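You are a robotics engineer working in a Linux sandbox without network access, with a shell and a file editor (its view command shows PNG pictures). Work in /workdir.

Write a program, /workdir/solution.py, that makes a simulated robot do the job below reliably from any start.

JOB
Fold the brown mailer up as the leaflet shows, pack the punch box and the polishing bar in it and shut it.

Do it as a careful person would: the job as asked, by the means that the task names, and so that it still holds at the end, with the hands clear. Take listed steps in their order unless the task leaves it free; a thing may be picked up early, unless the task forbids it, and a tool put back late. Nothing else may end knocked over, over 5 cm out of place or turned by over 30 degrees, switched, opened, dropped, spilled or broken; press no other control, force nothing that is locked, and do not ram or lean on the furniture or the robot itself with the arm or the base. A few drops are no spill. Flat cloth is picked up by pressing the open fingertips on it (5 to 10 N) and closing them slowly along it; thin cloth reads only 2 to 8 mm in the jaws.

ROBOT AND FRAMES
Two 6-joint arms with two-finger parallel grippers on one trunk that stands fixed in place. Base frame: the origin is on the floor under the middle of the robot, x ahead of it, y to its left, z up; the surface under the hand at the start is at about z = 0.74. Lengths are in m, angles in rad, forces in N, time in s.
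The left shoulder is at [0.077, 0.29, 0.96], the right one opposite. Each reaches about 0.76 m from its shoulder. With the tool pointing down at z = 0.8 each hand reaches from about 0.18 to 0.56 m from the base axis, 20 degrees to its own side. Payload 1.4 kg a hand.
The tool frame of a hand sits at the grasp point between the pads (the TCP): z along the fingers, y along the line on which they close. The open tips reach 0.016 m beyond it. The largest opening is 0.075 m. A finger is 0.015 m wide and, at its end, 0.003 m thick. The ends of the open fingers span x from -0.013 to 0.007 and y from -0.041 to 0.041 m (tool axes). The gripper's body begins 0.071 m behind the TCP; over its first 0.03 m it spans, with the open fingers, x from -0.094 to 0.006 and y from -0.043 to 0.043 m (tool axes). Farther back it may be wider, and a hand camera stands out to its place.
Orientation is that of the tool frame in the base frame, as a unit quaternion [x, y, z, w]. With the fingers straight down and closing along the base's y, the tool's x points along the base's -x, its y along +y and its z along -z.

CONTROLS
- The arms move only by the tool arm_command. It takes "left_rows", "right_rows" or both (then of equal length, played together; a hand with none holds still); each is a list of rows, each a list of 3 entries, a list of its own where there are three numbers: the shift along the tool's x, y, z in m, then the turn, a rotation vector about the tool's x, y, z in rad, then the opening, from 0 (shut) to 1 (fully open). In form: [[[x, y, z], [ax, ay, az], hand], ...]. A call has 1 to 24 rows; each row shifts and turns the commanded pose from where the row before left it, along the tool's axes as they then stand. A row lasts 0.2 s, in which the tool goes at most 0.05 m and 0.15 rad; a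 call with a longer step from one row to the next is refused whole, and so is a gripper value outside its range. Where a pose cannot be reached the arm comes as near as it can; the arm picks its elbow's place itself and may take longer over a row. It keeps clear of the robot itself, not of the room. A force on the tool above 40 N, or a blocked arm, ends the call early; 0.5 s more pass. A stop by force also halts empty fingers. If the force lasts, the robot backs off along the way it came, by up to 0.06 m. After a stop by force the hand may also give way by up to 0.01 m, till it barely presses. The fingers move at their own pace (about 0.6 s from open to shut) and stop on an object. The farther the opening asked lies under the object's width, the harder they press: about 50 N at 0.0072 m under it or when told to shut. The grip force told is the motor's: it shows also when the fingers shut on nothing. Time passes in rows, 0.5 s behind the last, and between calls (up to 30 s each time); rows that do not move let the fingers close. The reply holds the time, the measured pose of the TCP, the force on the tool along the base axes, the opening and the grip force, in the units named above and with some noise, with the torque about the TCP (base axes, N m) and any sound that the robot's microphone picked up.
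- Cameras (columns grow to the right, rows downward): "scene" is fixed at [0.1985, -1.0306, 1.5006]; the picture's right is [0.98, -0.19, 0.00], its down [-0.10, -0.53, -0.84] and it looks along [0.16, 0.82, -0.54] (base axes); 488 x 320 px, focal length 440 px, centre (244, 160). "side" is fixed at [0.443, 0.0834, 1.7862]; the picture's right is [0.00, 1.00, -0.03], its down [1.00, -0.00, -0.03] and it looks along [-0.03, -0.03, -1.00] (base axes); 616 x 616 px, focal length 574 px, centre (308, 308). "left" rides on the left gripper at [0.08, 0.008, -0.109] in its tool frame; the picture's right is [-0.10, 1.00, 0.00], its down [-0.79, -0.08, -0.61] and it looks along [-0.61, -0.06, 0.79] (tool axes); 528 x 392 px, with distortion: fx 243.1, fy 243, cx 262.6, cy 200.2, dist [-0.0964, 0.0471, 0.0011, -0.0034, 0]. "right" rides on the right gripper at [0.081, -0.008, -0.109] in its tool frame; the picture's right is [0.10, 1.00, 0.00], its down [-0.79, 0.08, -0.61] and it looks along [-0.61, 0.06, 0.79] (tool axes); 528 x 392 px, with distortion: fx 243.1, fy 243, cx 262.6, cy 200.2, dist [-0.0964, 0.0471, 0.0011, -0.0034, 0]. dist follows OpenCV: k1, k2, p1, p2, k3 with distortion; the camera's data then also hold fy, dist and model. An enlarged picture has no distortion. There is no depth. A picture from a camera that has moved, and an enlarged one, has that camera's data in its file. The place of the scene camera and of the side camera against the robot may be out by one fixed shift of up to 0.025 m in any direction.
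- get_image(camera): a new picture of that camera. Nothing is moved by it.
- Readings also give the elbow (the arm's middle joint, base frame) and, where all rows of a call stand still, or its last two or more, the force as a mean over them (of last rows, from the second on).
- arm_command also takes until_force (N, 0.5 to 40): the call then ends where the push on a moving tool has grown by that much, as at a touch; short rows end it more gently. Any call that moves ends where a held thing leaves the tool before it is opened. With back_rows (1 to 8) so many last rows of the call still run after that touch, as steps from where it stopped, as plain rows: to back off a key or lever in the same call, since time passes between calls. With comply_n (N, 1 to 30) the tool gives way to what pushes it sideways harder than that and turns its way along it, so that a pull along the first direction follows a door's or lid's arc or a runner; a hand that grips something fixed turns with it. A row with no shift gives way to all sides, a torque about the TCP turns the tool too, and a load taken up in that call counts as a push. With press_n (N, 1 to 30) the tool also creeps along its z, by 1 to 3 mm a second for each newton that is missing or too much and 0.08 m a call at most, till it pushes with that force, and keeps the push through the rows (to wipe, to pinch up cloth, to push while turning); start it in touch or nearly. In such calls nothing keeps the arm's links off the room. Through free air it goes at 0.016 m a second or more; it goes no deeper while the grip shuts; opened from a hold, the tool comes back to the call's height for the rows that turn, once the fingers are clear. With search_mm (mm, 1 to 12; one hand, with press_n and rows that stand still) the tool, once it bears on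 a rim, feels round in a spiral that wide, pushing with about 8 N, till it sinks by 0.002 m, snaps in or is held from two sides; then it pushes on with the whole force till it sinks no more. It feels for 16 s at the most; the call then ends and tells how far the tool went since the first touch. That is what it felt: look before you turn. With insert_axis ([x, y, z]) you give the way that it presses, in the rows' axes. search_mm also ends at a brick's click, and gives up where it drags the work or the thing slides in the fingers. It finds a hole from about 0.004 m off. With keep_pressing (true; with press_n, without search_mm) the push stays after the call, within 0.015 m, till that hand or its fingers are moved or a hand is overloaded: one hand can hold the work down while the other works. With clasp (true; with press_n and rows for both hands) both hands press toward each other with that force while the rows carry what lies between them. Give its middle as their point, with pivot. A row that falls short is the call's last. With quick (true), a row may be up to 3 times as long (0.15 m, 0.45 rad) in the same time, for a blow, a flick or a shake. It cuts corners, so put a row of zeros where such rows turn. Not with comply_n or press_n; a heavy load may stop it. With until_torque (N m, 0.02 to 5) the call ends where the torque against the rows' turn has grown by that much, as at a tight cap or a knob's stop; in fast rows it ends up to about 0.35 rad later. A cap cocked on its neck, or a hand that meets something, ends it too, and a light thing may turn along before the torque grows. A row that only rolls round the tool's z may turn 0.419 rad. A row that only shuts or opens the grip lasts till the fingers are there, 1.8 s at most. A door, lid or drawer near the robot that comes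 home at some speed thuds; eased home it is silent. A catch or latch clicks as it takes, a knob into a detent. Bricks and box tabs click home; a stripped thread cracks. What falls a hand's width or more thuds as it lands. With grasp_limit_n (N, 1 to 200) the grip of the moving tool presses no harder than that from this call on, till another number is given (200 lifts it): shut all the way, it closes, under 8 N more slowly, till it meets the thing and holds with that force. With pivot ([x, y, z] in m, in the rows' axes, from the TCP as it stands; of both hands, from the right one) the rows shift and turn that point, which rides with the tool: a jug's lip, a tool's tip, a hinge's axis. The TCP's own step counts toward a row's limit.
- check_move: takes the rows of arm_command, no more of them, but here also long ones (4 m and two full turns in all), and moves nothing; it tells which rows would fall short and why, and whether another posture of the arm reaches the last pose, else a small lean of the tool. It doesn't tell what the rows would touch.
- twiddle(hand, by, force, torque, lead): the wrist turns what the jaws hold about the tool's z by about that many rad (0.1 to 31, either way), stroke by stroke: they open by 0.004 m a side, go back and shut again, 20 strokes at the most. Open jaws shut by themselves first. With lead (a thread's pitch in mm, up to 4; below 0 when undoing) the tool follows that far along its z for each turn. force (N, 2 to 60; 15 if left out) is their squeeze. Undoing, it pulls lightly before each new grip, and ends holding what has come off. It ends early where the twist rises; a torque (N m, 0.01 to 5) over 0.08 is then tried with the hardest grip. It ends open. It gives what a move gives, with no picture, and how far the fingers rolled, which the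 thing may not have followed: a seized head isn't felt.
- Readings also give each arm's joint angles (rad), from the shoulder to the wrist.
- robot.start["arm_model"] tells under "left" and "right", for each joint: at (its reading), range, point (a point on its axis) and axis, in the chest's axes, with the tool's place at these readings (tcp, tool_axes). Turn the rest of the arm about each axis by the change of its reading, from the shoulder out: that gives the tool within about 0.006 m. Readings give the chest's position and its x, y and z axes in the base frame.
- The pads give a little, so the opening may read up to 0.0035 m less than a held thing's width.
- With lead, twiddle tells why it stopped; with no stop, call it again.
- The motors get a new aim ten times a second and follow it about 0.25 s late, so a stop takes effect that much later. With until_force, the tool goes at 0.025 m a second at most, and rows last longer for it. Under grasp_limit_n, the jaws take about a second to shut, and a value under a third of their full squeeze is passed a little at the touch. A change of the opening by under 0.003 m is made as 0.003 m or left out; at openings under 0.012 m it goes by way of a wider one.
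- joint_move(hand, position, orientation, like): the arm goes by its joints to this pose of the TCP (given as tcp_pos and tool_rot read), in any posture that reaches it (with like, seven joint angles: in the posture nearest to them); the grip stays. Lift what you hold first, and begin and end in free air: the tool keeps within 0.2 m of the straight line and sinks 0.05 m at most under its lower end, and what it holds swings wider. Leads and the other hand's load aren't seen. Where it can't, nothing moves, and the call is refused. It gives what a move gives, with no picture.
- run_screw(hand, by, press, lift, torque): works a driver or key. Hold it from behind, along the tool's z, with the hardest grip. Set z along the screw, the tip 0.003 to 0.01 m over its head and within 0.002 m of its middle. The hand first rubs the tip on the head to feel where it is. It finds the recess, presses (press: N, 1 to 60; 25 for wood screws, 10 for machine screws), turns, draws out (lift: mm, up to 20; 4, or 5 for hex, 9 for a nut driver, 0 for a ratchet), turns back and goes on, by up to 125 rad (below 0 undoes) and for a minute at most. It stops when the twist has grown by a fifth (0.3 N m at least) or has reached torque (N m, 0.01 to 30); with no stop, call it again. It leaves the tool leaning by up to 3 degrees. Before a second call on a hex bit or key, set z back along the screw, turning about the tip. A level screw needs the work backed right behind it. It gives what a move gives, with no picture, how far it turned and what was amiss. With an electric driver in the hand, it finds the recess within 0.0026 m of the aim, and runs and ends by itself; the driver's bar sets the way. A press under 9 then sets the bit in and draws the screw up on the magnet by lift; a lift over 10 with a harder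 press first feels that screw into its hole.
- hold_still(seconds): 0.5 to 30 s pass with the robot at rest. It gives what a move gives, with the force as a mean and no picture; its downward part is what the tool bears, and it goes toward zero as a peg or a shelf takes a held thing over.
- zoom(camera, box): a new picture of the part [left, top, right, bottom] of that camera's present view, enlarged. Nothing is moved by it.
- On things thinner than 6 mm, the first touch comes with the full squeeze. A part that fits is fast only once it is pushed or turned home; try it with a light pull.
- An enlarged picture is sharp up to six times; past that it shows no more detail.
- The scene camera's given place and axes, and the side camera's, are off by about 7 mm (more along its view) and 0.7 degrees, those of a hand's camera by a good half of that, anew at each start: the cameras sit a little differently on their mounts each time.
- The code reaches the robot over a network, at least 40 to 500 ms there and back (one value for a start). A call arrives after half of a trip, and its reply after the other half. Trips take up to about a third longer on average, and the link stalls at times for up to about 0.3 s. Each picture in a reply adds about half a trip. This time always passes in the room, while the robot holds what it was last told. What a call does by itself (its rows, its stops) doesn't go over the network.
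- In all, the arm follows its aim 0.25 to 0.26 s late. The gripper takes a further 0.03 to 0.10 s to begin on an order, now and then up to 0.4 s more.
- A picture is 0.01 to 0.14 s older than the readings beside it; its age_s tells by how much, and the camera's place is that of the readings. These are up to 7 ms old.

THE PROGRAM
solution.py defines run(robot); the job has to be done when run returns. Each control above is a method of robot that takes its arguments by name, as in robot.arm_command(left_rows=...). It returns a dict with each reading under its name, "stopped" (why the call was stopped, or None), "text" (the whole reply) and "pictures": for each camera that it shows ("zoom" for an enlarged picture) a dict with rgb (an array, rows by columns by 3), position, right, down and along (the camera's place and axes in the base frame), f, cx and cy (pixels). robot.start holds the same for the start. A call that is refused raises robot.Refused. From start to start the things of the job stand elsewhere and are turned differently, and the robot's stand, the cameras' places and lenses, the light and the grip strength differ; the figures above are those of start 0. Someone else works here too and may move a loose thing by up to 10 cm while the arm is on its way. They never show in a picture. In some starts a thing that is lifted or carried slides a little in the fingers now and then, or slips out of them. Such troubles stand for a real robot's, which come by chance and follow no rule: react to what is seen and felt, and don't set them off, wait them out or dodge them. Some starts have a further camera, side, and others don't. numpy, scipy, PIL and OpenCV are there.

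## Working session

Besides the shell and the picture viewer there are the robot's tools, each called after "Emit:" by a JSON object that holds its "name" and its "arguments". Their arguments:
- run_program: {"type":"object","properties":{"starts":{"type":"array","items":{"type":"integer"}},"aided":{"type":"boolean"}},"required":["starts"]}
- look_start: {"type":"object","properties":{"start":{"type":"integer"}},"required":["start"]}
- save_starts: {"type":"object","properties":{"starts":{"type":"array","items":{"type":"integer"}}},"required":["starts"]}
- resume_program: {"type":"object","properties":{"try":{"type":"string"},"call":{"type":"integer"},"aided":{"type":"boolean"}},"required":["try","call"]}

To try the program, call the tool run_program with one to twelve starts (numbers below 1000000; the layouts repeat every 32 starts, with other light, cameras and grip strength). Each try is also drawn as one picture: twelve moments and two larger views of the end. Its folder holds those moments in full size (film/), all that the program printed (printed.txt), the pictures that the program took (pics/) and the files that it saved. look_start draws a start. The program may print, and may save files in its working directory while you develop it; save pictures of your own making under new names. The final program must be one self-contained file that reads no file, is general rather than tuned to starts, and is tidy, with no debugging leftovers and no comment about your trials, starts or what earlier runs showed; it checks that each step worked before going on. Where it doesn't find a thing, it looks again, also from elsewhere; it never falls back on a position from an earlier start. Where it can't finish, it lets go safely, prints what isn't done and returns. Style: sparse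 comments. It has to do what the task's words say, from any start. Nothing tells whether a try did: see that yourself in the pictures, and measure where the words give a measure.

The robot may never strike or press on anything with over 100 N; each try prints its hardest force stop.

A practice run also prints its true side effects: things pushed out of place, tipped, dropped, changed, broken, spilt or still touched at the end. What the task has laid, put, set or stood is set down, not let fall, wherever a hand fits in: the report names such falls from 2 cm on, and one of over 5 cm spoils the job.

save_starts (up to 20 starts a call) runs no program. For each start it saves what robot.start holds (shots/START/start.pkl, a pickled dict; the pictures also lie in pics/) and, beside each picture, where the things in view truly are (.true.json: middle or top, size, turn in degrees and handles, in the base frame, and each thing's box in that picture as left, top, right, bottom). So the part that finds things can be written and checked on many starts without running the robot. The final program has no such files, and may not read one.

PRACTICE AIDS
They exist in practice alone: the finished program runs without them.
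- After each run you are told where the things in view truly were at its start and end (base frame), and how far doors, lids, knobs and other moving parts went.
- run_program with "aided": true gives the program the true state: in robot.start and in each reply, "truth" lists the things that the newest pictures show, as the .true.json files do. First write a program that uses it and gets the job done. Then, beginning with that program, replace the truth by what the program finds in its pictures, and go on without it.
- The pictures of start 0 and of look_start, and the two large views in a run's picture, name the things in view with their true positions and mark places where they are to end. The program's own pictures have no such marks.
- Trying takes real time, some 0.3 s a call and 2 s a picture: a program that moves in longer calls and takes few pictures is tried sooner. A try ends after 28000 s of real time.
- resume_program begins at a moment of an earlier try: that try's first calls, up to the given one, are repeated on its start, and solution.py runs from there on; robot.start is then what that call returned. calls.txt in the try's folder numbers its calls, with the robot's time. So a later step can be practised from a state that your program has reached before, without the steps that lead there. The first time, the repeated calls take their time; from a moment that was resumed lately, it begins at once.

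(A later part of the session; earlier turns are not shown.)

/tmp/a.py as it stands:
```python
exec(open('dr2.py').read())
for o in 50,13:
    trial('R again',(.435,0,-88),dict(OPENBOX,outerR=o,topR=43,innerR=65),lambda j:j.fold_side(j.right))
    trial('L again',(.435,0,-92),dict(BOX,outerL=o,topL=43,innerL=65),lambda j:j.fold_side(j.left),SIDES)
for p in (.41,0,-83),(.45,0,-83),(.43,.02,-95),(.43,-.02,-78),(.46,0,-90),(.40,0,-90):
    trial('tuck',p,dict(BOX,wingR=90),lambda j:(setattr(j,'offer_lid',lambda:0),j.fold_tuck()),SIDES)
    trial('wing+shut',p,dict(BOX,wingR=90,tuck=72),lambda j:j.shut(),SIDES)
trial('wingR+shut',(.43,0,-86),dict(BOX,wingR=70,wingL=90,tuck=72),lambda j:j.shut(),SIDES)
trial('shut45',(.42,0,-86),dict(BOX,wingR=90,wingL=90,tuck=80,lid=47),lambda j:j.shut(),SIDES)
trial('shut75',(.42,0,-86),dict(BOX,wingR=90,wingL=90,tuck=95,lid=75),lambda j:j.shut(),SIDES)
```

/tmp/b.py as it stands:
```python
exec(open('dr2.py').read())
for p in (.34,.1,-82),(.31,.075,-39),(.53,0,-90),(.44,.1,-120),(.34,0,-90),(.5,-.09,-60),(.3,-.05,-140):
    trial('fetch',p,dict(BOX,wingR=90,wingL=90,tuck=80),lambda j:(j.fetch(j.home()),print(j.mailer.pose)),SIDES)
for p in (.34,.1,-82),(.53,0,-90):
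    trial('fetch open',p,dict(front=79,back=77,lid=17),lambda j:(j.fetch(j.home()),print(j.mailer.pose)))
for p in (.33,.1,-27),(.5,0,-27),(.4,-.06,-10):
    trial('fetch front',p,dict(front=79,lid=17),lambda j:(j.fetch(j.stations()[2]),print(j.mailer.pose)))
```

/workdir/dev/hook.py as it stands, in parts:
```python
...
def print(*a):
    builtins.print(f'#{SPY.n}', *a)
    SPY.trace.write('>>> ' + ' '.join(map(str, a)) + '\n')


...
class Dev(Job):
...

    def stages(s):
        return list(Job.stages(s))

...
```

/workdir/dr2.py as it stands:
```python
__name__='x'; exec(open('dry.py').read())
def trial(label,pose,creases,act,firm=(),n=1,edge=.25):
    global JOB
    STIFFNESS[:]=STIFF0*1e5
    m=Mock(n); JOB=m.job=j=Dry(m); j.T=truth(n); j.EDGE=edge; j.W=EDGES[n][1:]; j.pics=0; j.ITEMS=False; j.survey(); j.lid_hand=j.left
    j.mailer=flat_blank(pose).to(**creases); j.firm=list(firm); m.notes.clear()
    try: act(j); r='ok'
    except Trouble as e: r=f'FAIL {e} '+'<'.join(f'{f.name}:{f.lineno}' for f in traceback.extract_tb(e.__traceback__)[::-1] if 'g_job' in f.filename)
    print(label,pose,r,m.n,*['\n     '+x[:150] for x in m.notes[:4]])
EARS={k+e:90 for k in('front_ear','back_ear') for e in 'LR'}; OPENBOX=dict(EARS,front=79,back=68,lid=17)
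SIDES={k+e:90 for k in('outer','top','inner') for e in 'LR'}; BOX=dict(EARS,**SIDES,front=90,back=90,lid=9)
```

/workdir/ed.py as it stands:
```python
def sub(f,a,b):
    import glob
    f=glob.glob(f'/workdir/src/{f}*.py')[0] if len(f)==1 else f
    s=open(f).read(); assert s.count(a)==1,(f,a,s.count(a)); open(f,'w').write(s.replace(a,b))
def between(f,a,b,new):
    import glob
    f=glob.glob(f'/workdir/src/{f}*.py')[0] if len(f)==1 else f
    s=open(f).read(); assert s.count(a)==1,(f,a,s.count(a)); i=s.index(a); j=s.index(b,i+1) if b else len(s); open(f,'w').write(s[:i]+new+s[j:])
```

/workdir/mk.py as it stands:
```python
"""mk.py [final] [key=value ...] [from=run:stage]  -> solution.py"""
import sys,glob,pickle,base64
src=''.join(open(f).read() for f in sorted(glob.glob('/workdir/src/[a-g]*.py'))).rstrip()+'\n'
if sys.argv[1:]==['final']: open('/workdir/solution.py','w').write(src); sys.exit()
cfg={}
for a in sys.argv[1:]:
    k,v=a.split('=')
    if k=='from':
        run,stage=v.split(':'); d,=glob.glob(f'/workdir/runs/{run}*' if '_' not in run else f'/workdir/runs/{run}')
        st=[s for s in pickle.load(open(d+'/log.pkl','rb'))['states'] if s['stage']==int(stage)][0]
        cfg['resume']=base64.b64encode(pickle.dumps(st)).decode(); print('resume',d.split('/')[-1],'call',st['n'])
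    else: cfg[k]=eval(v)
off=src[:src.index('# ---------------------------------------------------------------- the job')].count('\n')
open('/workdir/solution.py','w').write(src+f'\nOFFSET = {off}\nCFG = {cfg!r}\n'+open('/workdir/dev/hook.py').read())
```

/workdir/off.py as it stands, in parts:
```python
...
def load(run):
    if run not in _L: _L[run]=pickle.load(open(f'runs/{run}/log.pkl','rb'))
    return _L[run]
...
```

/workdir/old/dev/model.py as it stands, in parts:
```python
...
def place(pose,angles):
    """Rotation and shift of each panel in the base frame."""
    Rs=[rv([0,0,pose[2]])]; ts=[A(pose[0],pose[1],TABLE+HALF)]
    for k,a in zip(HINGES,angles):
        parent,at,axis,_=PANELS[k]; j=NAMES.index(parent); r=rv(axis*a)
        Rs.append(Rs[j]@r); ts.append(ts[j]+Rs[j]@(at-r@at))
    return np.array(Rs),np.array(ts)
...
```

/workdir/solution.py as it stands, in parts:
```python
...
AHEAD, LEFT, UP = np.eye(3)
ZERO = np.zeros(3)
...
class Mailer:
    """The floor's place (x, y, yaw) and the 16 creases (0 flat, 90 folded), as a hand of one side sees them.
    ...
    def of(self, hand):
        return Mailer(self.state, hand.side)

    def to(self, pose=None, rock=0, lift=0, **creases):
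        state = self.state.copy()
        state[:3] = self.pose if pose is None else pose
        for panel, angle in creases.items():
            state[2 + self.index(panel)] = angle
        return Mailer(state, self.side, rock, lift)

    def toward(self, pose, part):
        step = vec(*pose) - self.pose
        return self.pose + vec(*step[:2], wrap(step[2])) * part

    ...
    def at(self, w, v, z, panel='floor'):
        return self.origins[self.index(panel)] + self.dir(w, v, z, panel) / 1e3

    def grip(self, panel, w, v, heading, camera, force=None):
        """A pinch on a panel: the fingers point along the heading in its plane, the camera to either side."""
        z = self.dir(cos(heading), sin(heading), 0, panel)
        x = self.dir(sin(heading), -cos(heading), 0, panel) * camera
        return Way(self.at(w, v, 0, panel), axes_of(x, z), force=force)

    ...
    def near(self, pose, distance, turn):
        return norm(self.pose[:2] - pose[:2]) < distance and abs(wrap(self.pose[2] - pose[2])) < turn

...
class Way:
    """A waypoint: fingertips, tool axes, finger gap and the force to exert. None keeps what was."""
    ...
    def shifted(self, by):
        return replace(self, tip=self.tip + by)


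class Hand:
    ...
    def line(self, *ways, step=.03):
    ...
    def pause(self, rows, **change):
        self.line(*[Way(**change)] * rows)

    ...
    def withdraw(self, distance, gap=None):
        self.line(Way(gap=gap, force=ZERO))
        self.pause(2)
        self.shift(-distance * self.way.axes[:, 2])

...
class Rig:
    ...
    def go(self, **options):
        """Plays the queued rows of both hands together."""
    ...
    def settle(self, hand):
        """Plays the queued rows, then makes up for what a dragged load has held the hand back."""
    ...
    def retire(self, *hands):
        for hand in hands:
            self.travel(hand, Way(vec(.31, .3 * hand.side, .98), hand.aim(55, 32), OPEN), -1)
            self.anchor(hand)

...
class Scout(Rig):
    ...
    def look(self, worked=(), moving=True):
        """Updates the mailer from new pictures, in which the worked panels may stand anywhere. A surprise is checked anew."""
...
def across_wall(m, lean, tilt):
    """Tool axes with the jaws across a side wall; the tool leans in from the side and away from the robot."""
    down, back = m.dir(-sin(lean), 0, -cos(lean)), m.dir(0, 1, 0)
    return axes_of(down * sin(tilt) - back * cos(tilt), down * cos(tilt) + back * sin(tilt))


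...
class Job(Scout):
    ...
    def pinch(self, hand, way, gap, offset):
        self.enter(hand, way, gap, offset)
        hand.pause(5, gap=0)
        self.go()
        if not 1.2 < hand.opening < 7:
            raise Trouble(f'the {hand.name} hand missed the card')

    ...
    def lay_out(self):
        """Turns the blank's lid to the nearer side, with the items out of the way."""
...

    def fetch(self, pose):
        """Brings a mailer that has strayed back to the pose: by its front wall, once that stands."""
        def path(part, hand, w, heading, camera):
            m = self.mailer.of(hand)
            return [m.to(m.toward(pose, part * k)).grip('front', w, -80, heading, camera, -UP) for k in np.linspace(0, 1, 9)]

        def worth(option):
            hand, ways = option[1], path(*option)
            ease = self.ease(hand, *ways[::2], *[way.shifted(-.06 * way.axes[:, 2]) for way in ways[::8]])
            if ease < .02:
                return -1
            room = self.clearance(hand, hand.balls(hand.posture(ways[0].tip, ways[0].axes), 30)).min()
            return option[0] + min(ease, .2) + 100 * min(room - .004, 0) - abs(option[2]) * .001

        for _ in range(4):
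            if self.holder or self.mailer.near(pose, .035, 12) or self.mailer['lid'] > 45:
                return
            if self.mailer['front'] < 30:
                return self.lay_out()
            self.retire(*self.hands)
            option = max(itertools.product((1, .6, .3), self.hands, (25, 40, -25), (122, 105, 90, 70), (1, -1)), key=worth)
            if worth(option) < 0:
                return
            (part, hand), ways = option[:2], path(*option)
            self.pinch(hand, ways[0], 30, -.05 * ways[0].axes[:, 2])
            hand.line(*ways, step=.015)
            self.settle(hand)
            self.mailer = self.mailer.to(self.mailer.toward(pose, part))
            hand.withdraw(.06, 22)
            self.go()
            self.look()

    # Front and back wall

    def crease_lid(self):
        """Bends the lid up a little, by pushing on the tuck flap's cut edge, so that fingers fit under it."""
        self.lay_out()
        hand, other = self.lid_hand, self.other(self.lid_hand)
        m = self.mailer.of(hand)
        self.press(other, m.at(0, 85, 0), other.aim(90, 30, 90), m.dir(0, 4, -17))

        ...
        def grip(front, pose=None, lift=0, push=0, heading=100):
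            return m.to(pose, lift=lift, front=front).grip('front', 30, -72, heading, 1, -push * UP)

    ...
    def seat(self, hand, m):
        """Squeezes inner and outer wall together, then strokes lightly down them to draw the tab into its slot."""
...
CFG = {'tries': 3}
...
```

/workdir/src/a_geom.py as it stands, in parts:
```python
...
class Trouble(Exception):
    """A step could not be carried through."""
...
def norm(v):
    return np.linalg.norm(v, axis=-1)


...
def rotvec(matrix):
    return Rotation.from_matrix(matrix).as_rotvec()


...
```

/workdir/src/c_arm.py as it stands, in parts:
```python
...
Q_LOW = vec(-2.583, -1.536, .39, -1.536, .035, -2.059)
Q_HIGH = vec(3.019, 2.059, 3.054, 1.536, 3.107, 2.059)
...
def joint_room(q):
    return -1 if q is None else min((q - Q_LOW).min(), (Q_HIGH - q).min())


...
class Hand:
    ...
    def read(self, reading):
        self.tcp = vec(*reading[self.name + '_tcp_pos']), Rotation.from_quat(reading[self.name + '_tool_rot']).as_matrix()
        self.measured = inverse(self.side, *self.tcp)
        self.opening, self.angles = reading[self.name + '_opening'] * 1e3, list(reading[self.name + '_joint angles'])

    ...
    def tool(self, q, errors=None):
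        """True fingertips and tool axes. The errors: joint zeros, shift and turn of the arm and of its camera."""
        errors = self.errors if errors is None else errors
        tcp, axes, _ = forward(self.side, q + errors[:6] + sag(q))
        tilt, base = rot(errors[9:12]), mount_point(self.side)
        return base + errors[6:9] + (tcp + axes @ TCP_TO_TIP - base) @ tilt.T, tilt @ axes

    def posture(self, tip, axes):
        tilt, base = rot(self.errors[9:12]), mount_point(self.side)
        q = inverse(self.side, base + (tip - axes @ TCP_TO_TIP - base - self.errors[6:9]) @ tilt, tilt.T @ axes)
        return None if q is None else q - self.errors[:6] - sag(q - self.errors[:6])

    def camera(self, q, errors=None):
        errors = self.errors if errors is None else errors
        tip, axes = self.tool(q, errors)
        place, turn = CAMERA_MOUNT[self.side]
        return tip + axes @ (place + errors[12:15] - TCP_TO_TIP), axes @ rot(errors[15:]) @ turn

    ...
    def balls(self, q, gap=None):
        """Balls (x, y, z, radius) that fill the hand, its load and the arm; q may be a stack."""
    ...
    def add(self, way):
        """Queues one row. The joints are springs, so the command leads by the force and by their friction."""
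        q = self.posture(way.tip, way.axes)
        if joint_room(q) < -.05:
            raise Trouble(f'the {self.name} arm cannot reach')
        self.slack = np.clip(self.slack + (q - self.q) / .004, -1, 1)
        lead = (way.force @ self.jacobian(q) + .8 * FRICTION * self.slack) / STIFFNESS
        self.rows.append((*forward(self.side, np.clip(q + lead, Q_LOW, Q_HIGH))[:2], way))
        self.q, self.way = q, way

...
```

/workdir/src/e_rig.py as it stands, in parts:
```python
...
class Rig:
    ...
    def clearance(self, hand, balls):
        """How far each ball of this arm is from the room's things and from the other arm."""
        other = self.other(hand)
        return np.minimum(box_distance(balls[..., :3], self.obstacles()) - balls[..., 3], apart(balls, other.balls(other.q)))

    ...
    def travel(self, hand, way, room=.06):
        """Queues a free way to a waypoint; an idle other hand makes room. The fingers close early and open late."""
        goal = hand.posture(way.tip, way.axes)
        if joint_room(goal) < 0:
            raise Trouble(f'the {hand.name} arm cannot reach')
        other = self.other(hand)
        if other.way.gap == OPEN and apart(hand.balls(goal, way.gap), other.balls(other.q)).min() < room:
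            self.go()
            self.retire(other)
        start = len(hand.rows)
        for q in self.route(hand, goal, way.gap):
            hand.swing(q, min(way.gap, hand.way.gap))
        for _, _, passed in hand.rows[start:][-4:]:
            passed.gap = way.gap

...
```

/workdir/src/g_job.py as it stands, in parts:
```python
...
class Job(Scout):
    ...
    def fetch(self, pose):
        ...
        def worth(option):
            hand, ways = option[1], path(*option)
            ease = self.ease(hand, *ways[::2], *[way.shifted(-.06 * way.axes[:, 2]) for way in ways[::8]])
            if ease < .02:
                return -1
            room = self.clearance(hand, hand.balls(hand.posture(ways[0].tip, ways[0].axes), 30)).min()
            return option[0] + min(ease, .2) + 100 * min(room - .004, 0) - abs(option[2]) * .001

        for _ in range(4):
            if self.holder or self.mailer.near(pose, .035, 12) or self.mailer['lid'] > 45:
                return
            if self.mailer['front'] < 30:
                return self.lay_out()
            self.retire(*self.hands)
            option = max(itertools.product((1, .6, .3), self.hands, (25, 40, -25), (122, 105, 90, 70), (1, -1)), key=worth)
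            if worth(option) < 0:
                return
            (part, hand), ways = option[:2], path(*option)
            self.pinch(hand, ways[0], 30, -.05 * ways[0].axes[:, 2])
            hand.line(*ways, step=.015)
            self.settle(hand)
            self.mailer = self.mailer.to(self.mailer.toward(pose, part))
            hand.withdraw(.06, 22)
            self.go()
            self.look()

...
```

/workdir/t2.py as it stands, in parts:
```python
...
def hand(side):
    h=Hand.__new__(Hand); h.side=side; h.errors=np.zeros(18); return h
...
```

```bash
cd /workdir; cat > /tmp/e.py <<'E'
from ed import *
sub('c','''    def camera(self, q, errors=None):''','''    def reach(self, way):
        """The posture for a waypoint. At the arm's limits the tool leans a little, while its tips keep their place."""
        def misfit(q):
            tip, axes = self.tool(q)
            return np.r_[(tip - way.tip) * 60, rotvec(axes @ way.axes.T)]

        q, limits = self.posture(way.tip, way.axes), (Q_LOW + .02, Q_HIGH - .02)
        if joint_room(q) > .02:
            return q
        fit = least_squares(misfit, np.clip(self.q if q is None else q, *limits), bounds=limits, xtol=1e-5)
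        if norm(fit.fun) > np.radians(15):
            raise Trouble(f'the {self.name} arm cannot reach')
        return fit.x

    def camera(self, q, errors=None):''')
sub('c','''        q = self.posture(way.tip, way.axes)
        if joint_room(q) < -.05:
            raise Trouble(f'the {self.name} arm cannot reach')
''','''        q = self.reach(way)
''')
sub('e','''        goal = hand.posture(way.tip, way.axes)
        if joint_room(goal) < 0:
            raise Trouble(f'the {hand.name} arm cannot reach')
        other = self.other(hand)
''','''        goal, other = hand.reach(way), self.other(hand)
''')
sub('g','''            room = self.clearance(hand, hand.balls(hand.posture(ways[0].tip, ways[0].axes), 30)).min()
''','''            approach = [hand.posture(ways[0].tip - back * ways[0].axes[:, 2], ways[0].axes) for back in (0, .03, .06)]
            room = self.clearance(hand, hand.balls(np.array(approach), 30)).min()
''')
sub('g','''            return option[0] + min(ease, .2) + 100 * min(room - .004, 0) - abs(option[2]) * .001''','''            return option[0] + min(ease, .2) + 200 * min(room - .004, 0) - abs(option[2]) * .001''')
E
python3 /tmp/e.py; python3 /tmp/a.py 2>&1 | cut -c1-170; python3 /tmp/b.py 2>&1 | cut -c1-170
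```

```text
R again (0.435, 0, -88) ok 23
L again (0.435, 0, -92) ok 26
R again (0.435, 0, -88) ok 24
L again (0.435, 0, -92) ok 28
tuck (0.41, 0, -83) ok 10 
     fold_tuck:694: r joint 20 
     fold_tuck:702: r joint 20 
     sweep:86<fold_tuck:703: r joint 20 
     sweep:86<fold_tuck:703: r joint 20
wing+shut (0.41, 0, -83) ok 26 
     pinch:72<pinch_tuck:686<fold_last_wing:715<shut:754: r joint 20
tuck (0.45, 0, -83) ok 10 
     fold_tuck:702: r joint 20 
     sweep:86<fold_tuck:703: r joint 20 
     sweep:86<fold_tuck:703: r joint 20 
     sweep:86<fold_tuck:703: r joint 20
wing+shut (0.45, 0, -83) ok 27 
     pinch:72<pinch_tuck:686<fold_last_wing:715<shut:754: r joint 20
tuck (0.43, 0.02, -95) ok 10 
     fold_tuck:694: r joint 37 
     fold_tuck:702: r joint 20 
     sweep:86<fold_tuck:703: r joint 20 
     sweep:86<fold_tuck:703: r joint 20
wing+shut (0.43, 0.02, -95) ok 27 
     pinch:72<pinch_tuck:686<fold_last_wing:715<shut:754: r joint 20
tuck (0.43, -0.02, -78) ok 10 
     fold_tuck:694: r joint 20 
     fold_tuck:702: r joint 20 
     sweep:86<fold_tuck:703: r joint 20 
     sweep:86<fold_tuck:703: r joint 20
wing+shut (0.43, -0.02, -78) ok 26 
     pinch:72<pinch_tuck:686<fold_last_wing:715<shut:754: r joint 20
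tuck (0.46, 0, -90) ok 10 
     fold_tuck:702: r joint 20 
     sweep:86<fold_tuck:703: r joint 20 
     sweep:86<fold_tuck:703: r joint 20 
     sweep:86<fold_tuck:703: r joint 20
wing+shut (0.46, 0, -90) ok 26 
     pinch:72<pinch_tuck:686<fold_last_wing:715<shut:754: r joint 20
tuck (0.4, 0, -90) ok 10 
     fold_tuck:694: r joint 20 
     fold_tuck:702: r joint 20 
     sweep:86<fold_tuck:703: r joint 20 
     sweep:86<fold_tuck:703: r joint 20
wing+shut (0.4, 0, -90) ok 27 
     pinch:72<pinch_tuck:686<fold_last_wing:715<shut:754: r joint 20
wingR+shut (0.43, 0, -86) ok 25 
     pinch:72<pinch_tuck:686<fold_last_wing:715<shut:754: l joint 20
shut45 (0.42, 0, -86) ok 12
shut75 (0.42, 0, -86) ok 5
[  0.34   0.1  -82.  ]
fetch (0.34, 0.1, -82) ok 4
[  0.31   0.07 -39.  ]
fetch (0.31, 0.075, -39) ok 4
[  0.53   0.   -90.  ]
fetch (0.53, 0, -90) ok 4
[   0.44    0.1  -120.  ]
fetch (0.44, 0.1, -120) ok 4
[  0.34   0.   -90.  ]
fetch (0.34, 0, -90) ok 4
[  0.5   -0.09 -60.  ]
fetch (0.5, -0.09, -60) ok 4
[   0.3    -0.05 -140.  ]
fetch (0.3, -0.05, -140) ok 4
[  0.44   0.   -90.  ]
fetch open (0.34, 0.1, -82) ok 9
[  0.44   0.   -90.  ]
fetch open (0.53, 0, -90) ok 9
[  0.41   0.04 -27.  ]
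fetch front (0.33, 0.1, -27) ok 9
[  0.41   0.04 -27.  ]
fetch front (0.5, 0, -27) ok 9
[  0.41   0.04 -27.  ]
fetch front (0.4, -0.06, -10) ok 11
```

```bash
cd /workdir; cat > /tmp/e.py <<'E'
from ed import *
between('g','''    def fetch(self, pose):''','''    # Front and back wall''','''    def fetch(self, pose):
        """Brings a mailer that has strayed back to the pose: by one of its walls, once they stand."""
        grips = [partial(Mailer.grip, panel='front', w=w, v=-80, heading=heading, camera=camera)
                 for w, heading, camera in itertools.product((25, 40, -25), (122, 105, 90, 70), (1, -1))]
        if 'outerL' in self.firm:
            grips += [lambda m, tilt=tilt: Way(m.at(74.5, -5, 38), across_wall(m, 0, tilt)) for tilt in (36, 48)]

        def path(part, hand, grip):
            m = self.mailer.of(hand)
            return [replace(grip(m.to(m.toward(pose, part * k))), force=-UP) for k in np.linspace(0, 1, 9)]

        def worth(option):
            hand, ways = option[1], path(*option)
            approach = [ways[0].shifted(-back * ways[0].axes[:, 2]) for back in (0, .03, .06)]
            ease = self.ease(hand, *ways[::2], *approach, ways[-1].shifted(-.06 * ways[-1].axes[:, 2]))
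            if ease < .02:
                return -1
            room = self.clearance(hand, hand.balls(np.array([hand.reach(way) for way in approach]), 30)).min()
            return option[0] + min(ease, .2) + 200 * min(room - .004, 0) - norm(ways[0].tip - self.mailer.at(0, 0, 30)) * 2

        for _ in range(4):
            if self.holder or self.mailer.near(pose, .035, 12) or self.mailer['lid'] > 45:
                return
            if self.mailer['front'] < 30:
                return self.lay_out()
            self.retire(*self.hands)
            option = max(itertools.product((1, .6, .3), self.hands, grips), key=worth)
            if worth(option) < 0:
                return
            (part, hand, _), ways = option, path(*option)
            self.pinch(hand, ways[0], 30, -.05 * ways[0].axes[:, 2])
            hand.line(*ways, step=.015)
            self.settle(hand)
            self.mailer = self.mailer.to(self.mailer.toward(pose, part))
            hand.withdraw(.06, 26)
            self.go()
            self.look()

''')
sub('g','if not 1.2 < hand.opening < 7:','if not 1.2 < hand.opening < 12:')
sub('dev/hook.py','''    def stages(s):''','''    def seat(s, hand, m):
        key = round(SPY.start['left_tcp_pos'][0], 4)
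        if CFG.get('spoil', {}).get(key) == s.count:
            del CFG['spoil'][key]
            print('SPOILING')
            astride = lambda width, height, gap=None: Way(m.at(79.5 - width / 2, 0, height), across_wall(m, 0, 36), gap, ZERO)
            hand.line(astride(33, 29, 33), astride(25, 25, 25), Way())
            hand.line(astride(20, 23, gap=0), astride(12, 22))
            hand.pause(6)
            s.go(grasp_limit_n=40)
            hand.line(astride(20, 22, gap=30), astride(50, 30, gap=70), Way(), step=.01)
            hand.withdraw(.07)
            return s.go(grasp_limit_n=200)
        Job.seat(s, hand, m)

    def stages(s):''')
sub('mk.py','''    else: cfg[k]=eval(v)''','''    elif k=='spoil': cfg[k]={round(pickle.load(open(f'/workdir/shots/{n}/start.pkl','rb'))['left_tcp_pos'][0],4):st for n,st in eval(v).items()}
    else: cfg[k]=eval(v)''')
E
python3 /tmp/e.py; python3 /tmp/b.py 2>&1 | cut -c1-170; python3 dry.py 1 19 | cut -c1-170; python3 mk.py tries=3 'spoil={5:6,19:7}'; grep -n "^CFG" solution.py
```

```text
[  0.34   0.1  -82.  ]
fetch (0.34, 0.1, -82) ok 4
[  0.31   0.07 -39.  ]
fetch (0.31, 0.075, -39) ok 4
[  0.53   0.   -90.  ]
fetch (0.53, 0, -90) ok 4
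[   0.44    0.1  -120.  ]
fetch (0.44, 0.1, -120) ok 4
[  0.34   0.   -90.  ]
fetch (0.34, 0, -90) ok 4
[  0.5   -0.09 -60.  ]
fetch (0.5, -0.09, -60) ok 4
[   0.3    -0.05 -140.  ]
fetch (0.3, -0.05, -140) ok 4
[  0.44   0.   -90.  ]
fetch open (0.34, 0.1, -82) ok 9
[  0.44   0.   -90.  ]
fetch open (0.53, 0, -90) ok 9
[  0.41   0.04 -27.  ]
fetch front (0.33, 0.1, -27) ok 9
[  0.41   0.04 -27.  ]
fetch front (0.5, 0, -27) ok 9
[  0.41   0.04 -27.  ]
fetch front (0.4, -0.06, -10) ok 11
1 0.25 ok 238 calls 680 s 97 pics cpu 16
    park pun -1000->[  0.27   0.34 -90.  ] 41
    park pol -20->[ 0.55 -0.37  0.  ] 35
19 0.3 ok 231 calls 663 s 99 pics cpu 14
    park pun -1->NONE
    drag:196<lay_out:171<crease_lid:245: l ITEM punch box -0
    drag:200<lay_out:171<crease_lid:245: l ITEM punch box -0
    park pun -1->NONE
    fold_front:280: l ITEM punch box 6
    fold_front:285: l ITEM punch box 6
    pinch:72<fold_back:313: l LEAFLET -9
    fold_ear:378<fold_ears:356: l ITEM punch box -0
    fold_ear:378<fold_ears:356: l ITEM punch box 3
    seat:501<fold_side:400: l ITEM punch box 8
2089:CFG = {'tries': 3, 'spoil': {0.2815: 6, 0.2759: 7}}
```

```bash
cd /workdir; cat > /tmp/c.py <<'E'
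exec(open('dr2.py').read())
def t(j):
    j.retire(*j.hands)
    for hand in j.hands:
        m=j.mailer.of(hand)
        for v,z,tilt in (-5,38,36),(-5,38,48),(-20,42,30),(-20,42,15),(-25,42,40):
            w=Way(m.at(74.5,v,z),across_wall(m,0,tilt)); ap=[w.shifted(-b*w.axes[:,2]) for b in (0,.03,.06)]
            e=j.ease(hand,*ap)
            c=j.clearance(hand,hand.balls(np.array([hand.reach(a) for a in ap]),30)) if e>0 else np.zeros((1,1))
            print(hand.name,v,z,tilt,round(e,2),(c.min(1)*1e3).round(),c.argmin(1))
for p in (.34,.1,-82),(.53,0,-90):
    trial('fetch',p,dict(BOX,wingR=90,wingL=90,tuck=80),t,SIDES)
E
python3 /tmp/c.py
```

```text
left -5 38 36 -1 [0.] [0]
left -5 38 48 -1 [0.] [0]
left -20 42 30 -1 [0.] [0]
left -20 42 15 -1 [0.] [0]
left -25 42 40 -1 [0.] [0]
right -5 38 36 -1 [0.] [0]
right -5 38 48 -1 [0.] [0]
right -20 42 30 -1 [0.] [0]
right -20 42 15 0.71 [-22.  -6.  -8.] [29 10  7]
right -25 42 40 -1 [0.] [0]
fetch (0.34, 0.1, -82) ok 4
left -5 38 36 1.19 [-16.  -5.  11.] [24 22 22]
left -5 38 48 1.01 [-14.   4.  17.] [24 23 12]
left -20 42 30 1.04 [-13.  -9.  16.] [24 22 19]
left -20 42 15 0.54 [-22.  -6.  -8.] [27 22 19]
left -25 42 40 1.11 [-8.  4. 32.] [24 12 12]
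right -5 38 36 1.19 [-16.  -5.  11.] [26 10 10]
right -5 38 48 1.01 [-14.   4.  17.] [26 11  0]
right -20 42 30 1.04 [-13.  -9.  16.] [26 10  7]
right -20 42 15 0.54 [-22.  -6.  -8.] [29 10  7]
right -25 42 40 1.11 [-8.  4. 32.] [26  0  0]
fetch (0.53, 0, -90) ok 4
```

```bash
cd /workdir; cat > /tmp/e.py <<'E'
from ed import *
between('g','''    def fetch(self, pose):''','''        for _ in range(4):
            if self.holder or self.mailer.near(pose, .035, 12)''','''    def fetch(self, pose):
        """Brings a mailer that has strayed back to the pose: by its front wall, once that stands."""
        def path(part, hand, w, heading, camera):
            m = self.mailer.of(hand)
            return [m.to(m.toward(pose, part * k)).grip('front', w, -80, heading, camera, -UP) for k in np.linspace(0, 1, 9)]

        def worth(option):
            hand, ways = option[1], path(*option)
            approach = [ways[0].shifted(-back * ways[0].axes[:, 2]) for back in (0, .03, .06)]
            ease = self.ease(hand, *ways[::2], *approach, ways[-1].shifted(-.06 * ways[-1].axes[:, 2]))
            if ease < .02:
                return -1
            room = self.clearance(hand, hand.balls(np.array([hand.reach(way) for way in approach]), 30)).min()
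            return option[0] + min(ease, .2) + 200 * min(room - .004, 0) - abs(option[2]) * .001

''')
sub('g','option = max(itertools.product((1, .6, .3), self.hands, grips), key=worth)','option = max(itertools.product((1, .6, .3), self.hands, (25, 40, -25), (122, 105, 90, 70), (1, -1)), key=worth)')
sub('g','(part, hand, _), ways = option, path(*option)','(part, hand), ways = option[:2], path(*option)')
sub('g','hand.withdraw(.06, 26)','hand.withdraw(.06, 22)')
sub('g','if not 1.2 < hand.opening < 12:','if not 1.2 < hand.opening < 7:')
E
python3 /tmp/e.py; python3 /tmp/b.py 2>&1 | cut -c1-170 | tail -10; python3 mk.py tries=3 'spoil={5:6,19:7}'
```

```text
[  0.44   0.   -90.  ]
fetch open (0.34, 0.1, -82) ok 9
[  0.44   0.   -90.  ]
fetch open (0.53, 0, -90) ok 9
[  0.41   0.04 -27.  ]
fetch front (0.33, 0.1, -27) ok 9
[  0.41   0.04 -27.  ]
fetch front (0.5, 0, -27) ok 9
[  0.41   0.04 -27.  ]
fetch front (0.4, -0.06, -10) ok 11
```

Emit:
{"name": "run_program", "arguments": {"starts": [5,4,19], "aided": true}}

```text
start 5: the program ran to its end; ended at 885 s after 415 calls; force stops 0; side effects: none; picture: runs/071_start5/film.png
truly, at the start (base frame, m): brown mailer middle [0.386, 0.104, 0.741], turned -166.0 degrees; punch box middle [0.497, 0.288, 0.748], turned 179.0 degrees; brown mailer inside top [0.387, 0.1, 0.743], turned -166.0 degrees; polishing bar middle [0.269, -0.239, 0.748], turned 76.0 degrees; brown mailer right lid wing middle [0.337, -0.065, 0.741], turned to 0.0 degrees (shut 90.0, open 0.0); brown mailer right back ear middle [0.312, 0.008, 0.741], turned to 0.0 degrees (shut 90.0, open 0.0); brown mailer lid middle [0.423, -0.044, 0.741], turned to -0.0 degrees (shut 90.0, open 0.0); brown mailer tuck flap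 middle [0.44, -0.114, 0.741], turned to -0.0 degrees (shut 90.0, open 0.0); brown mailer back wall middle [0.405, 0.029, 0.741], turned to -0.0 degrees (shut 90.0, open 0.0); battery cover middle [0.43, 0.685, 0.77], turned -90.0 degrees; brown mailer right outer wall middle [0.281, 0.078, 0.741], turned to -0.0 degrees (shut 90.0, open 0.0); brown mailer right wall top middle [0.25, 0.07, 0.741], turned to -0.0 degrees (shut 90.0, open 0.0); brown mailer right inner wall middle [0.219, 0.062, 0.741], turned to -0.0 degrees (shut 90.0, open 0.0); brown mailer left lid wing middle [0.509, -0.022, 0.741], turned to 0.0 degrees (shut 90.0, open 0.0); battery cell middle [0.525, 0.585, 0.765], turned 90.0 degrees; brown mailer left back ear middle [0.497, 0.054, 0.741], turned to 0.0 degrees (shut 90.0, open 0.0)
truly, at the end (base frame, m): brown mailer middle [0.408, 0.004, 0.741], turned -87.0 degrees; punch box middle [0.41, 0.01, 0.751], turned 97.0 degrees; brown mailer inside top [0.412, 0.005, 0.743], turned -87.0 degrees; polishing bar middle [0.413, 0.004, 0.768], turned -86.0 degrees; brown mailer left wall top middle [0.403, 0.079, 0.8], turned to 93.8 degrees (shut 90.0, open 0.0); brown mailer right wall top middle [0.412, -0.071, 0.801], turned to 80.7 degrees (shut 90.0, open 0.0); brown mailer right front ear middle [0.385, -0.072, 0.77], turned to 89.4 degrees (shut 90.0, open 0.0); brown mailer left front ear middle [0.376, 0.078, 0.77], turned to 89.4 degrees (shut 90.0, open 0.0); brown mailer left outer wall middle [0.403, 0.083, 0.771], turned to 89.5 degrees (shut 90.0, open 0.0); brown mailer right outer wall middle [0.412, -0.074, 0.771], turned to 89.6 degrees (shut 90.0, open 0.0); brown mailer right inner wall middle [0.412, -0.067, 0.773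], turned to 98.5 degrees (shut 90.0, open 0.0); brown mailer left inner wall middle [0.403, 0.076, 0.771], turned to 85.5 degrees (shut 90.0, open 0.0); brown mailer left lid wing middle [0.405, 0.071, 0.777], turned to 91.0 degrees (shut 90.0, open 0.0); brown mailer right lid wing middle [0.413, -0.061, 0.777], turned to 94.5 degrees (shut 90.0, open 0.0); brown mailer left back ear middle [0.429, 0.081, 0.769], turned to 89.4 degrees (shut 90.0, open 0.0); brown mailer right back ear middle [0.438, -0.069, 0.769], turned to 89.4 degrees (shut 90.0, open 0.0)
truly, parts that move: brown mailer right lid wing turns from 90 (shut) to 0 (open) degrees: 0 at the start, -3.2 to 164.5 on the way, 94.5 at the end; brown mailer right back ear turns from 90 (shut) to 0 (open) degrees: 0 at the start, 0 to 150.1 on the way, 89.4 at the end; brown mailer lid turns from 90 (shut) to 0 (open) degrees: -0 at the start, -9 to 91.5 on the way, 91.5 at the end; brown mailer tuck flap turns from 90 (shut) to 0 (open) degrees: -0 at the start, -11.7 to 127.9 on the way, 88.1 at the end; brown mailer back wall turns from 90 (shut) to 0 (open) degrees: -0 at the start, -0.3 to 132.2 on the way, 91.3 at the end; brown mailer right outer wall turns from 90 (shut) to 0 (open) degrees: -0 at the start, -0 to 90.3 on the way, 89.6 at the end; brown mailer right wall top turns from 90 (shut) to 0 (open) degrees: -0 at the start, -0 to 84.8 on the way, 80.7 at the end; brown mailer right inner wall turns from 90 (shut) to 0 (open) degrees: -0 at the start, -0 to 112.5 on the way, 98.5 at the end
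#48 survey 398,100,-166.7 edge 0.210 widths 0.468 0.402 ['scene', 'side']  true 386,104,-166.0 pun err [   1.4   -2.8 -359.2] pol err [0.5 3.6 0.3]
#48 79s stage 0 find the blank and the items: ok
#98 193s stage 1 raise the lid: ok
#115 242s stage 2 fold the front wall: ok
#131 292s stage 3 fold the back wall: ok
#150 340s stage 4 fold the left ears: ok
#171 393s stage 5 fold the right ears: ok
#209 SPOILING
#214 look 433,1,-86.2 oR=51 tR=52 iR=51 share 0.90 ERR 1,1,0.4 tR=7 iR=-8 (1.8s)
#242 look 432,-1,-85.9 tR=93 iR=94 share 0.88 ERR 1,1,0.5 tR=18 iR=-10 wL=-4 (0.8s)
#247 look 432,-1,-86.0 tR=76 iR=71 share 0.89 ERR 1,0,0.4 tR=-6 iR=-27 wL=-5 (2.9s)
#247 512s stage 6 lock the right side wall: ok
#289 597s stage 7 lock the left side wall: ok
#309 639s stage 8 pack the punch box: ok
#340 704s stage 9 pack the polishing bar: ok
#360 739s stage 10 fold the right wing: ok
#373 768s stage 11 fold the tuck flap: ok
#393 811s stage 12 fold the left wing: ok
#413 look 419,1,-87.3 tuck=84 wR=39 wL=96 share 0.89 ERR 0,1,0.0 tuck=-4 wR=-55 wL=5 (4.2s)
#413 873s stage 13 shut the lid: ok

start 4: the program ran to its end; ended at 1164 s after 484 calls; force stops 0; side effects: none; picture: runs/071_start4/film.png
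truly, at the start (base frame, m): brown mailer middle [0.434, -0.045, 0.741], turned 149.0 degrees; punch box middle [0.49, 0.293, 0.748], turned -6.0 degrees; brown mailer inside top [0.432, -0.049, 0.743], turned 149.0 degrees; polishing bar middle [0.582, -0.257, 0.748], turned -81.0 degrees; brown mailer right inner wall middle [0.285, 0.043, 0.741], turned to -0.0 degrees (shut 90.0, open 0.0); brown mailer right wall top middle [0.312, 0.026, 0.741], turned to -0.0 degrees (shut 90.0, open 0.0); brown mailer right front ear middle [0.39, 0.068, 0.741], turned to -0.0 degrees (shut 90.0, open 0.0); brown mailer right outer wall middle [0.341, 0.01, 0.741], turned to -0.0 degrees (shut 90.0, open 0.0); brown mailer right back ear middle [0.313, -0.062, 0.741], turned to 0.0 degrees (shut 90.0, open 0.0); brown mailer front wall middle [0.473, 0.021, 0.741], turned to 0.0 degrees (shut 90.0, open 0.0); brown mailer back wall middle [0.394, -0.112, 0.741], turned to -0.0 degrees (shut 90.0, open 0.0); brown mailer right lid wing middle [0.28, -0.131, 0.741], turned to 0.0 degrees (shut 90.0, open 0.0); brown mailer left front ear middle [0.554, -0.029, 0.741], turned to -0.0 degrees (shut 90.0, open 0.0); brown mailer lid middle [0.356, -0.177, 0.741], turned to -0.0 degrees (shut 90.0, open 0.0); brown mailer tuck flap middle [0.32, -0.238, 0.741], turned to -0.0 degrees (shut 90.0, open 0.0); brown mailer left outer wall middle [0.527, -0.1, 0.741], turned to -0.0 degrees (shut 90.0, open 0.0)
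truly, at the end (base frame, m): brown mailer middle [0.342, 0.022, 0.741], turned -104.0 degrees; punch box middle [0.35, 0.034, 0.751], turned -96.0 degrees; brown mailer inside top [0.345, 0.021, 0.743], turned -104.0 degrees; polishing bar middle [0.352, 0.037, 0.768], turned 76.0 degrees; brown mailer tuck flap middle [0.311, 0.029, 0.863], turned to 80.4 degrees (shut 90.0, open 0.0); brown mailer left lid wing middle [0.36, 0.085, 0.825], turned to 92.4 degrees (shut 90.0, open 0.0); brown mailer right lid wing middle [0.327, -0.043, 0.825], turned to 92.8 degrees (shut 90.0, open 0.0); brown mailer left wall top middle [0.36, 0.095, 0.8], turned to 91.6 degrees (shut 90.0, open 0.0); brown mailer right wall top middle [0.323, -0.051, 0.801], turned to 83.3 degrees (shut 90.0, open 0.0); brown mailer lid middle [0.36, 0.017, 0.837], turned to 35.0 degrees (shut 90.0, open 0.0); brown mailer left front ear middle [0.334, 0.101, 0.769], turned to 89.4 degrees (shut 90.0, open 0.0); brown mailer left outer wall middle [0.361, 0.098, 0.771], turned to 89.5 degrees (shut 90.0, open 0.0); brown mailer left inner wall middle [0.359, 0.091, 0.772], turned to 87.7 degrees (shut 90.0, open 0.0); brown mailer right front ear middle [0.297, -0.044, 0.769], turned to 89.4 degrees (shut 90.0, open 0.0); brown mailer right inner wall middle [0.324, -0.047, 0.773], turned to 95.9 degrees (shut 90.0, open 0.0); brown mailer right outer wall middle [0.322, -0.054, 0.771], turned to 89.6 degrees (shut 90.0, open 0.0)
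truly, parts that move: brown mailer right inner wall turns from 90 (shut) to 0 (open) degrees: -0 at the start, -0.1 to 111.7 on the way, 95.9 at the end; brown mailer right wall top turns from 90 (shut) to 0 (open) degrees: -0 at the start, -0.1 to 84.8 on the way, 83.3 at the end; brown mailer right front ear turns from 90 (shut) to 0 (open) degrees: -0 at the start, -1.3 to 162.8 on the way, 89.4 at the end; brown mailer right outer wall turns from 90 (shut) to 0 (open) degrees: -0 at the start, -0.1 to 90.4 on the way, 89.6 at the end; brown mailer right back ear turns from 90 (shut) to 0 (open) degrees: 0 at the start, 0 to 148.6 on the way, 89.4 at the end; brown mailer front wall turns from 90 (shut) to 0 (open) degrees: 0 at the start, 0 to 135.4 on the way, 89.8 at the end; brown mailer back wall turns from 90 (shut) to 0 (open) degrees: -0 at the start, -0.3 to 132.5 on the way, 91.2 at the end; brown mailer right lid wing turns from 90 (shut) to 0 (open) degrees: 0 at the start, -2.2 to 161.4 on the way, 92.8 at the end
#48 survey 435,-50,149.1 edge 0.302 widths 0.414 0.452 ['scene', 'side']  true 434,-45,149.4 pun err [ 2.5 -0.1  1.6] pol err [-1.5  1.8 -0.6]
#48 90s stage 0 find the blank and the items: ok
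#97 211s stage 1 raise the lid: ok
#113 258s stage 2 fold the front wall: ok
#129 310s stage 3 fold the back wall: ok
#148 361s stage 4 fold the left ears: ok
#169 417s stage 5 fold the right ears: ok
#222 look 437,0,-86.1 share 0.88 ERR 1,-0,0.1 tR=12 iR=-10 (0.9s)
#228 521s stage 6 lock the right side wall: ok
#271 look 432,2,-94.0 tL=87 iL=87 share 0.86 ERR 1,-1,-0.3 tL=-8 (2.5s)
#271 612s stage 7 lock the left side wall: ok
#291 656s stage 8 pack the punch box: ok
#321 719s stage 9 pack the polishing bar: ok
#341 756s stage 10 fold the right wing: ok
#354 783s stage 11 fold the tuck flap: ok
#373 824s stage 12 fold the left wing: ok
#453 look 365,13,-89.2 lid=35 tuck=80 wR=86 share 0.89 ERR 1,0,0.0 wR=-7 (10.0s)
#459 look 366,13,-89.4 share 0.85 ERR 1,1,-0.1 wR=-7 (5.0s)
#478 look 345,17,-104.5 lid=34 tuck=81 share 0.87 ERR 1,-0,-0.1 wR=-7 (5.3s)
#484 look 345,18,-104.6 share 0.85 ERR 1,-0,-0.1 wR=-7 (5.7s)

start 19: the program ran to its end; ended at 741 s after 360 calls; force stops 0; side effects: pk punches on the floor; picture: runs/071_start19/film.png
truly, at the start (base frame, m): brown mailer middle [0.446, -0.119, 0.741], turned -43.0 degrees; punch box middle [0.378, 0.135, 0.748], turned 132.0 degrees; brown mailer inside top [0.449, -0.116, 0.743], turned -43.0 degrees; polishing bar middle [0.401, -0.363, 0.748], turned -95.0 degrees; brown mailer left inner wall middle [0.321, 0.0, 0.741], turned to -0.0 degrees (shut 90.0, open 0.0); brown mailer left wall top middle [0.344, -0.022, 0.741], turned to -0.0 degrees (shut 90.0, open 0.0); brown mailer front wall middle [0.394, -0.175, 0.741], turned to 0.0 degrees (shut 90.0, open 0.0); brown mailer left outer wall middle [0.368, -0.045, 0.741], turned to -0.0 degrees (shut 90.0, open 0.0); brown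 mailer left front ear middle [0.325, -0.108, 0.741], turned to -0.0 degrees (shut 90.0, open 0.0); brown mailer right front ear middle [0.464, -0.24, 0.741], turned to -0.0 degrees (shut 90.0, open 0.0); brown mailer left back ear middle [0.429, 0.001, 0.741], turned to 0.0 degrees (shut 90.0, open 0.0); brown mailer right outer wall middle [0.525, -0.194, 0.741], turned to -0.0 degrees (shut 90.0, open 0.0); brown mailer left lid wing middle [0.487, 0.052, 0.741], turned to 0.0 degrees (shut 90.0, open 0.0); brown mailer right wall top middle [0.549, -0.216, 0.741], turned to -0.0 degrees (shut 90.0, open 0.0); brown mailer back wall middle [0.499, -0.063, 0.741], turned to -0.0 degrees (shut 90.0, open 0.0); brown mailer right inner wall middle [0.572, -0.238, 0.741], turned to -0.0 degrees (shut 90.0, open 0.0)
truly, at the end (base frame, m): brown mailer middle [0.419, -0.048, 0.741], turned -72.0 degrees; punch box middle [0.299, 0.062, 0.008], turned 66.0 degrees; brown mailer inside top [0.422, -0.047, 0.743], turned -72.0 degrees; polishing bar middle [0.401, -0.363, 0.748], turned -95.0 degrees; brown mailer tuck flap middle [0.451, -0.037, 0.917], turned to 0.1 degrees (shut 90.0, open 0.0); brown mailer right lid wing middle [0.486, -0.119, 0.846], turned to -0.0 degrees (shut 90.0, open 0.0); brown mailer lid middle [0.458, -0.035, 0.846], turned to 5.0 degrees (shut 90.0, open 0.0); brown mailer left lid wing middle [0.432, 0.049, 0.846], turned to -1.2 degrees (shut 90.0, open 0.0); brown mailer right wall top middle [0.442, -0.119, 0.8], turned to 92.8 degrees (shut 90.0, open 0.0); brown mailer left wall top middle [0.396, 0.024, 0.8], turned to 94.2 degrees (shut 90.0, open 0.0); brown mailer right inner wall middle [0.44, -0.116, 0.771], turned to 86.5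 degrees (shut 90.0, open 0.0); brown mailer right front ear middle [0.416, -0.128, 0.769], turned to 89.4 degrees (shut 90.0, open 0.0); brown mailer right outer wall middle [0.443, -0.123, 0.771], turned to 89.5 degrees (shut 90.0, open 0.0); brown mailer front wall middle [0.374, -0.062, 0.771], turned to 90.5 degrees (shut 90.0, open 0.0); brown mailer back wall middle [0.463, -0.033, 0.771], turned to 90.9 degrees (shut 90.0, open 0.0); brown mailer left outer wall middle [0.395, 0.027, 0.771], turned to 89.6 degrees (shut 90.0, open 0.0)
truly, parts that move: brown mailer left inner wall turns from 90 (shut) to 0 (open) degrees: -0 at the start, -0.2 to 111 on the way, 84.9 at the end; brown mailer left wall top turns from 90 (shut) to 0 (open) degrees: -0 at the start, -0.3 to 98.7 on the way, 94.2 at the end; brown mailer front wall turns from 90 (shut) to 0 (open) degrees: 0 at the start, 0 to 135.1 on the way, 90.5 at the end; brown mailer left outer wall turns from 90 (shut) to 0 (open) degrees: -0 at the start, -0.1 to 90.4 on the way, 89.6 at the end; brown mailer left front ear turns from 90 (shut) to 0 (open) degrees: -0 at the start, -0.9 to 162.6 on the way, 89.4 at the end; brown mailer right front ear turns from 90 (shut) to 0 (open) degrees: -0 at the start, -1.4 to 162.4 on the way, 89.4 at the end; brown mailer left back ear turns from 90 (shut) to 0 (open) degrees: 0 at the start, 0 to 155.6 on the way, 89.4 at the end; brown mailer right outer wall turns from 90 (shut) to 0 (open) degrees: -0 at the start, -0.6 to 90.4 on the way, 89.5 at the end
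#47 survey 443,-112,-42.9 edge 0.296 widths 0.324 0.540 ['scene', 'side']  true 446,-119,-43.5 pun err [-0.6 -0.4 -0.1] pol err [0.2 1.8 0.2]
#47 78s stage 0 find the blank and the items: ok
#90 169s stage 1 raise the lid: ok
#107 218s stage 2 fold the front wall: ok
#124 270s stage 3 fold the back wall: ok
#144 323s stage 4 fold the left ears: ok
#164 377s stage 5 fold the right ears: ok
#207 459s stage 6 lock the right side wall: ok
#236 SPOILING
#241 look 434,-0,-93.8 back=88 lid=5 oL=48 tL=40 iL=40 share 0.73 ERR -1,-0,-0.3 lid=5 oL=-4 tL=-14 (2.9s)
#245 look 435,0,-93.8 lid=2 oL=51 tL=48 iL=44 share 0.82 ERR 0,-0,0.3 tL=-6 iL=5 (1.2s)
#249 look 434,-0,-94.3 share 0.85 ERR -1,-1,-0.0 tL=-5 iL=7 (1.0s)
#252 look 434,-0,-94.4 share 0.86 ERR -1,-1,-0.2 tL=-5 iL=7 (0.1s)
#267 570s stage 7 lock the left side wall: ok
#298 pack the punch box: the punch box cannot be taken
#326 pack the punch box: the punch box cannot be taken
#353 pack the punch box: the punch box cannot be taken
```

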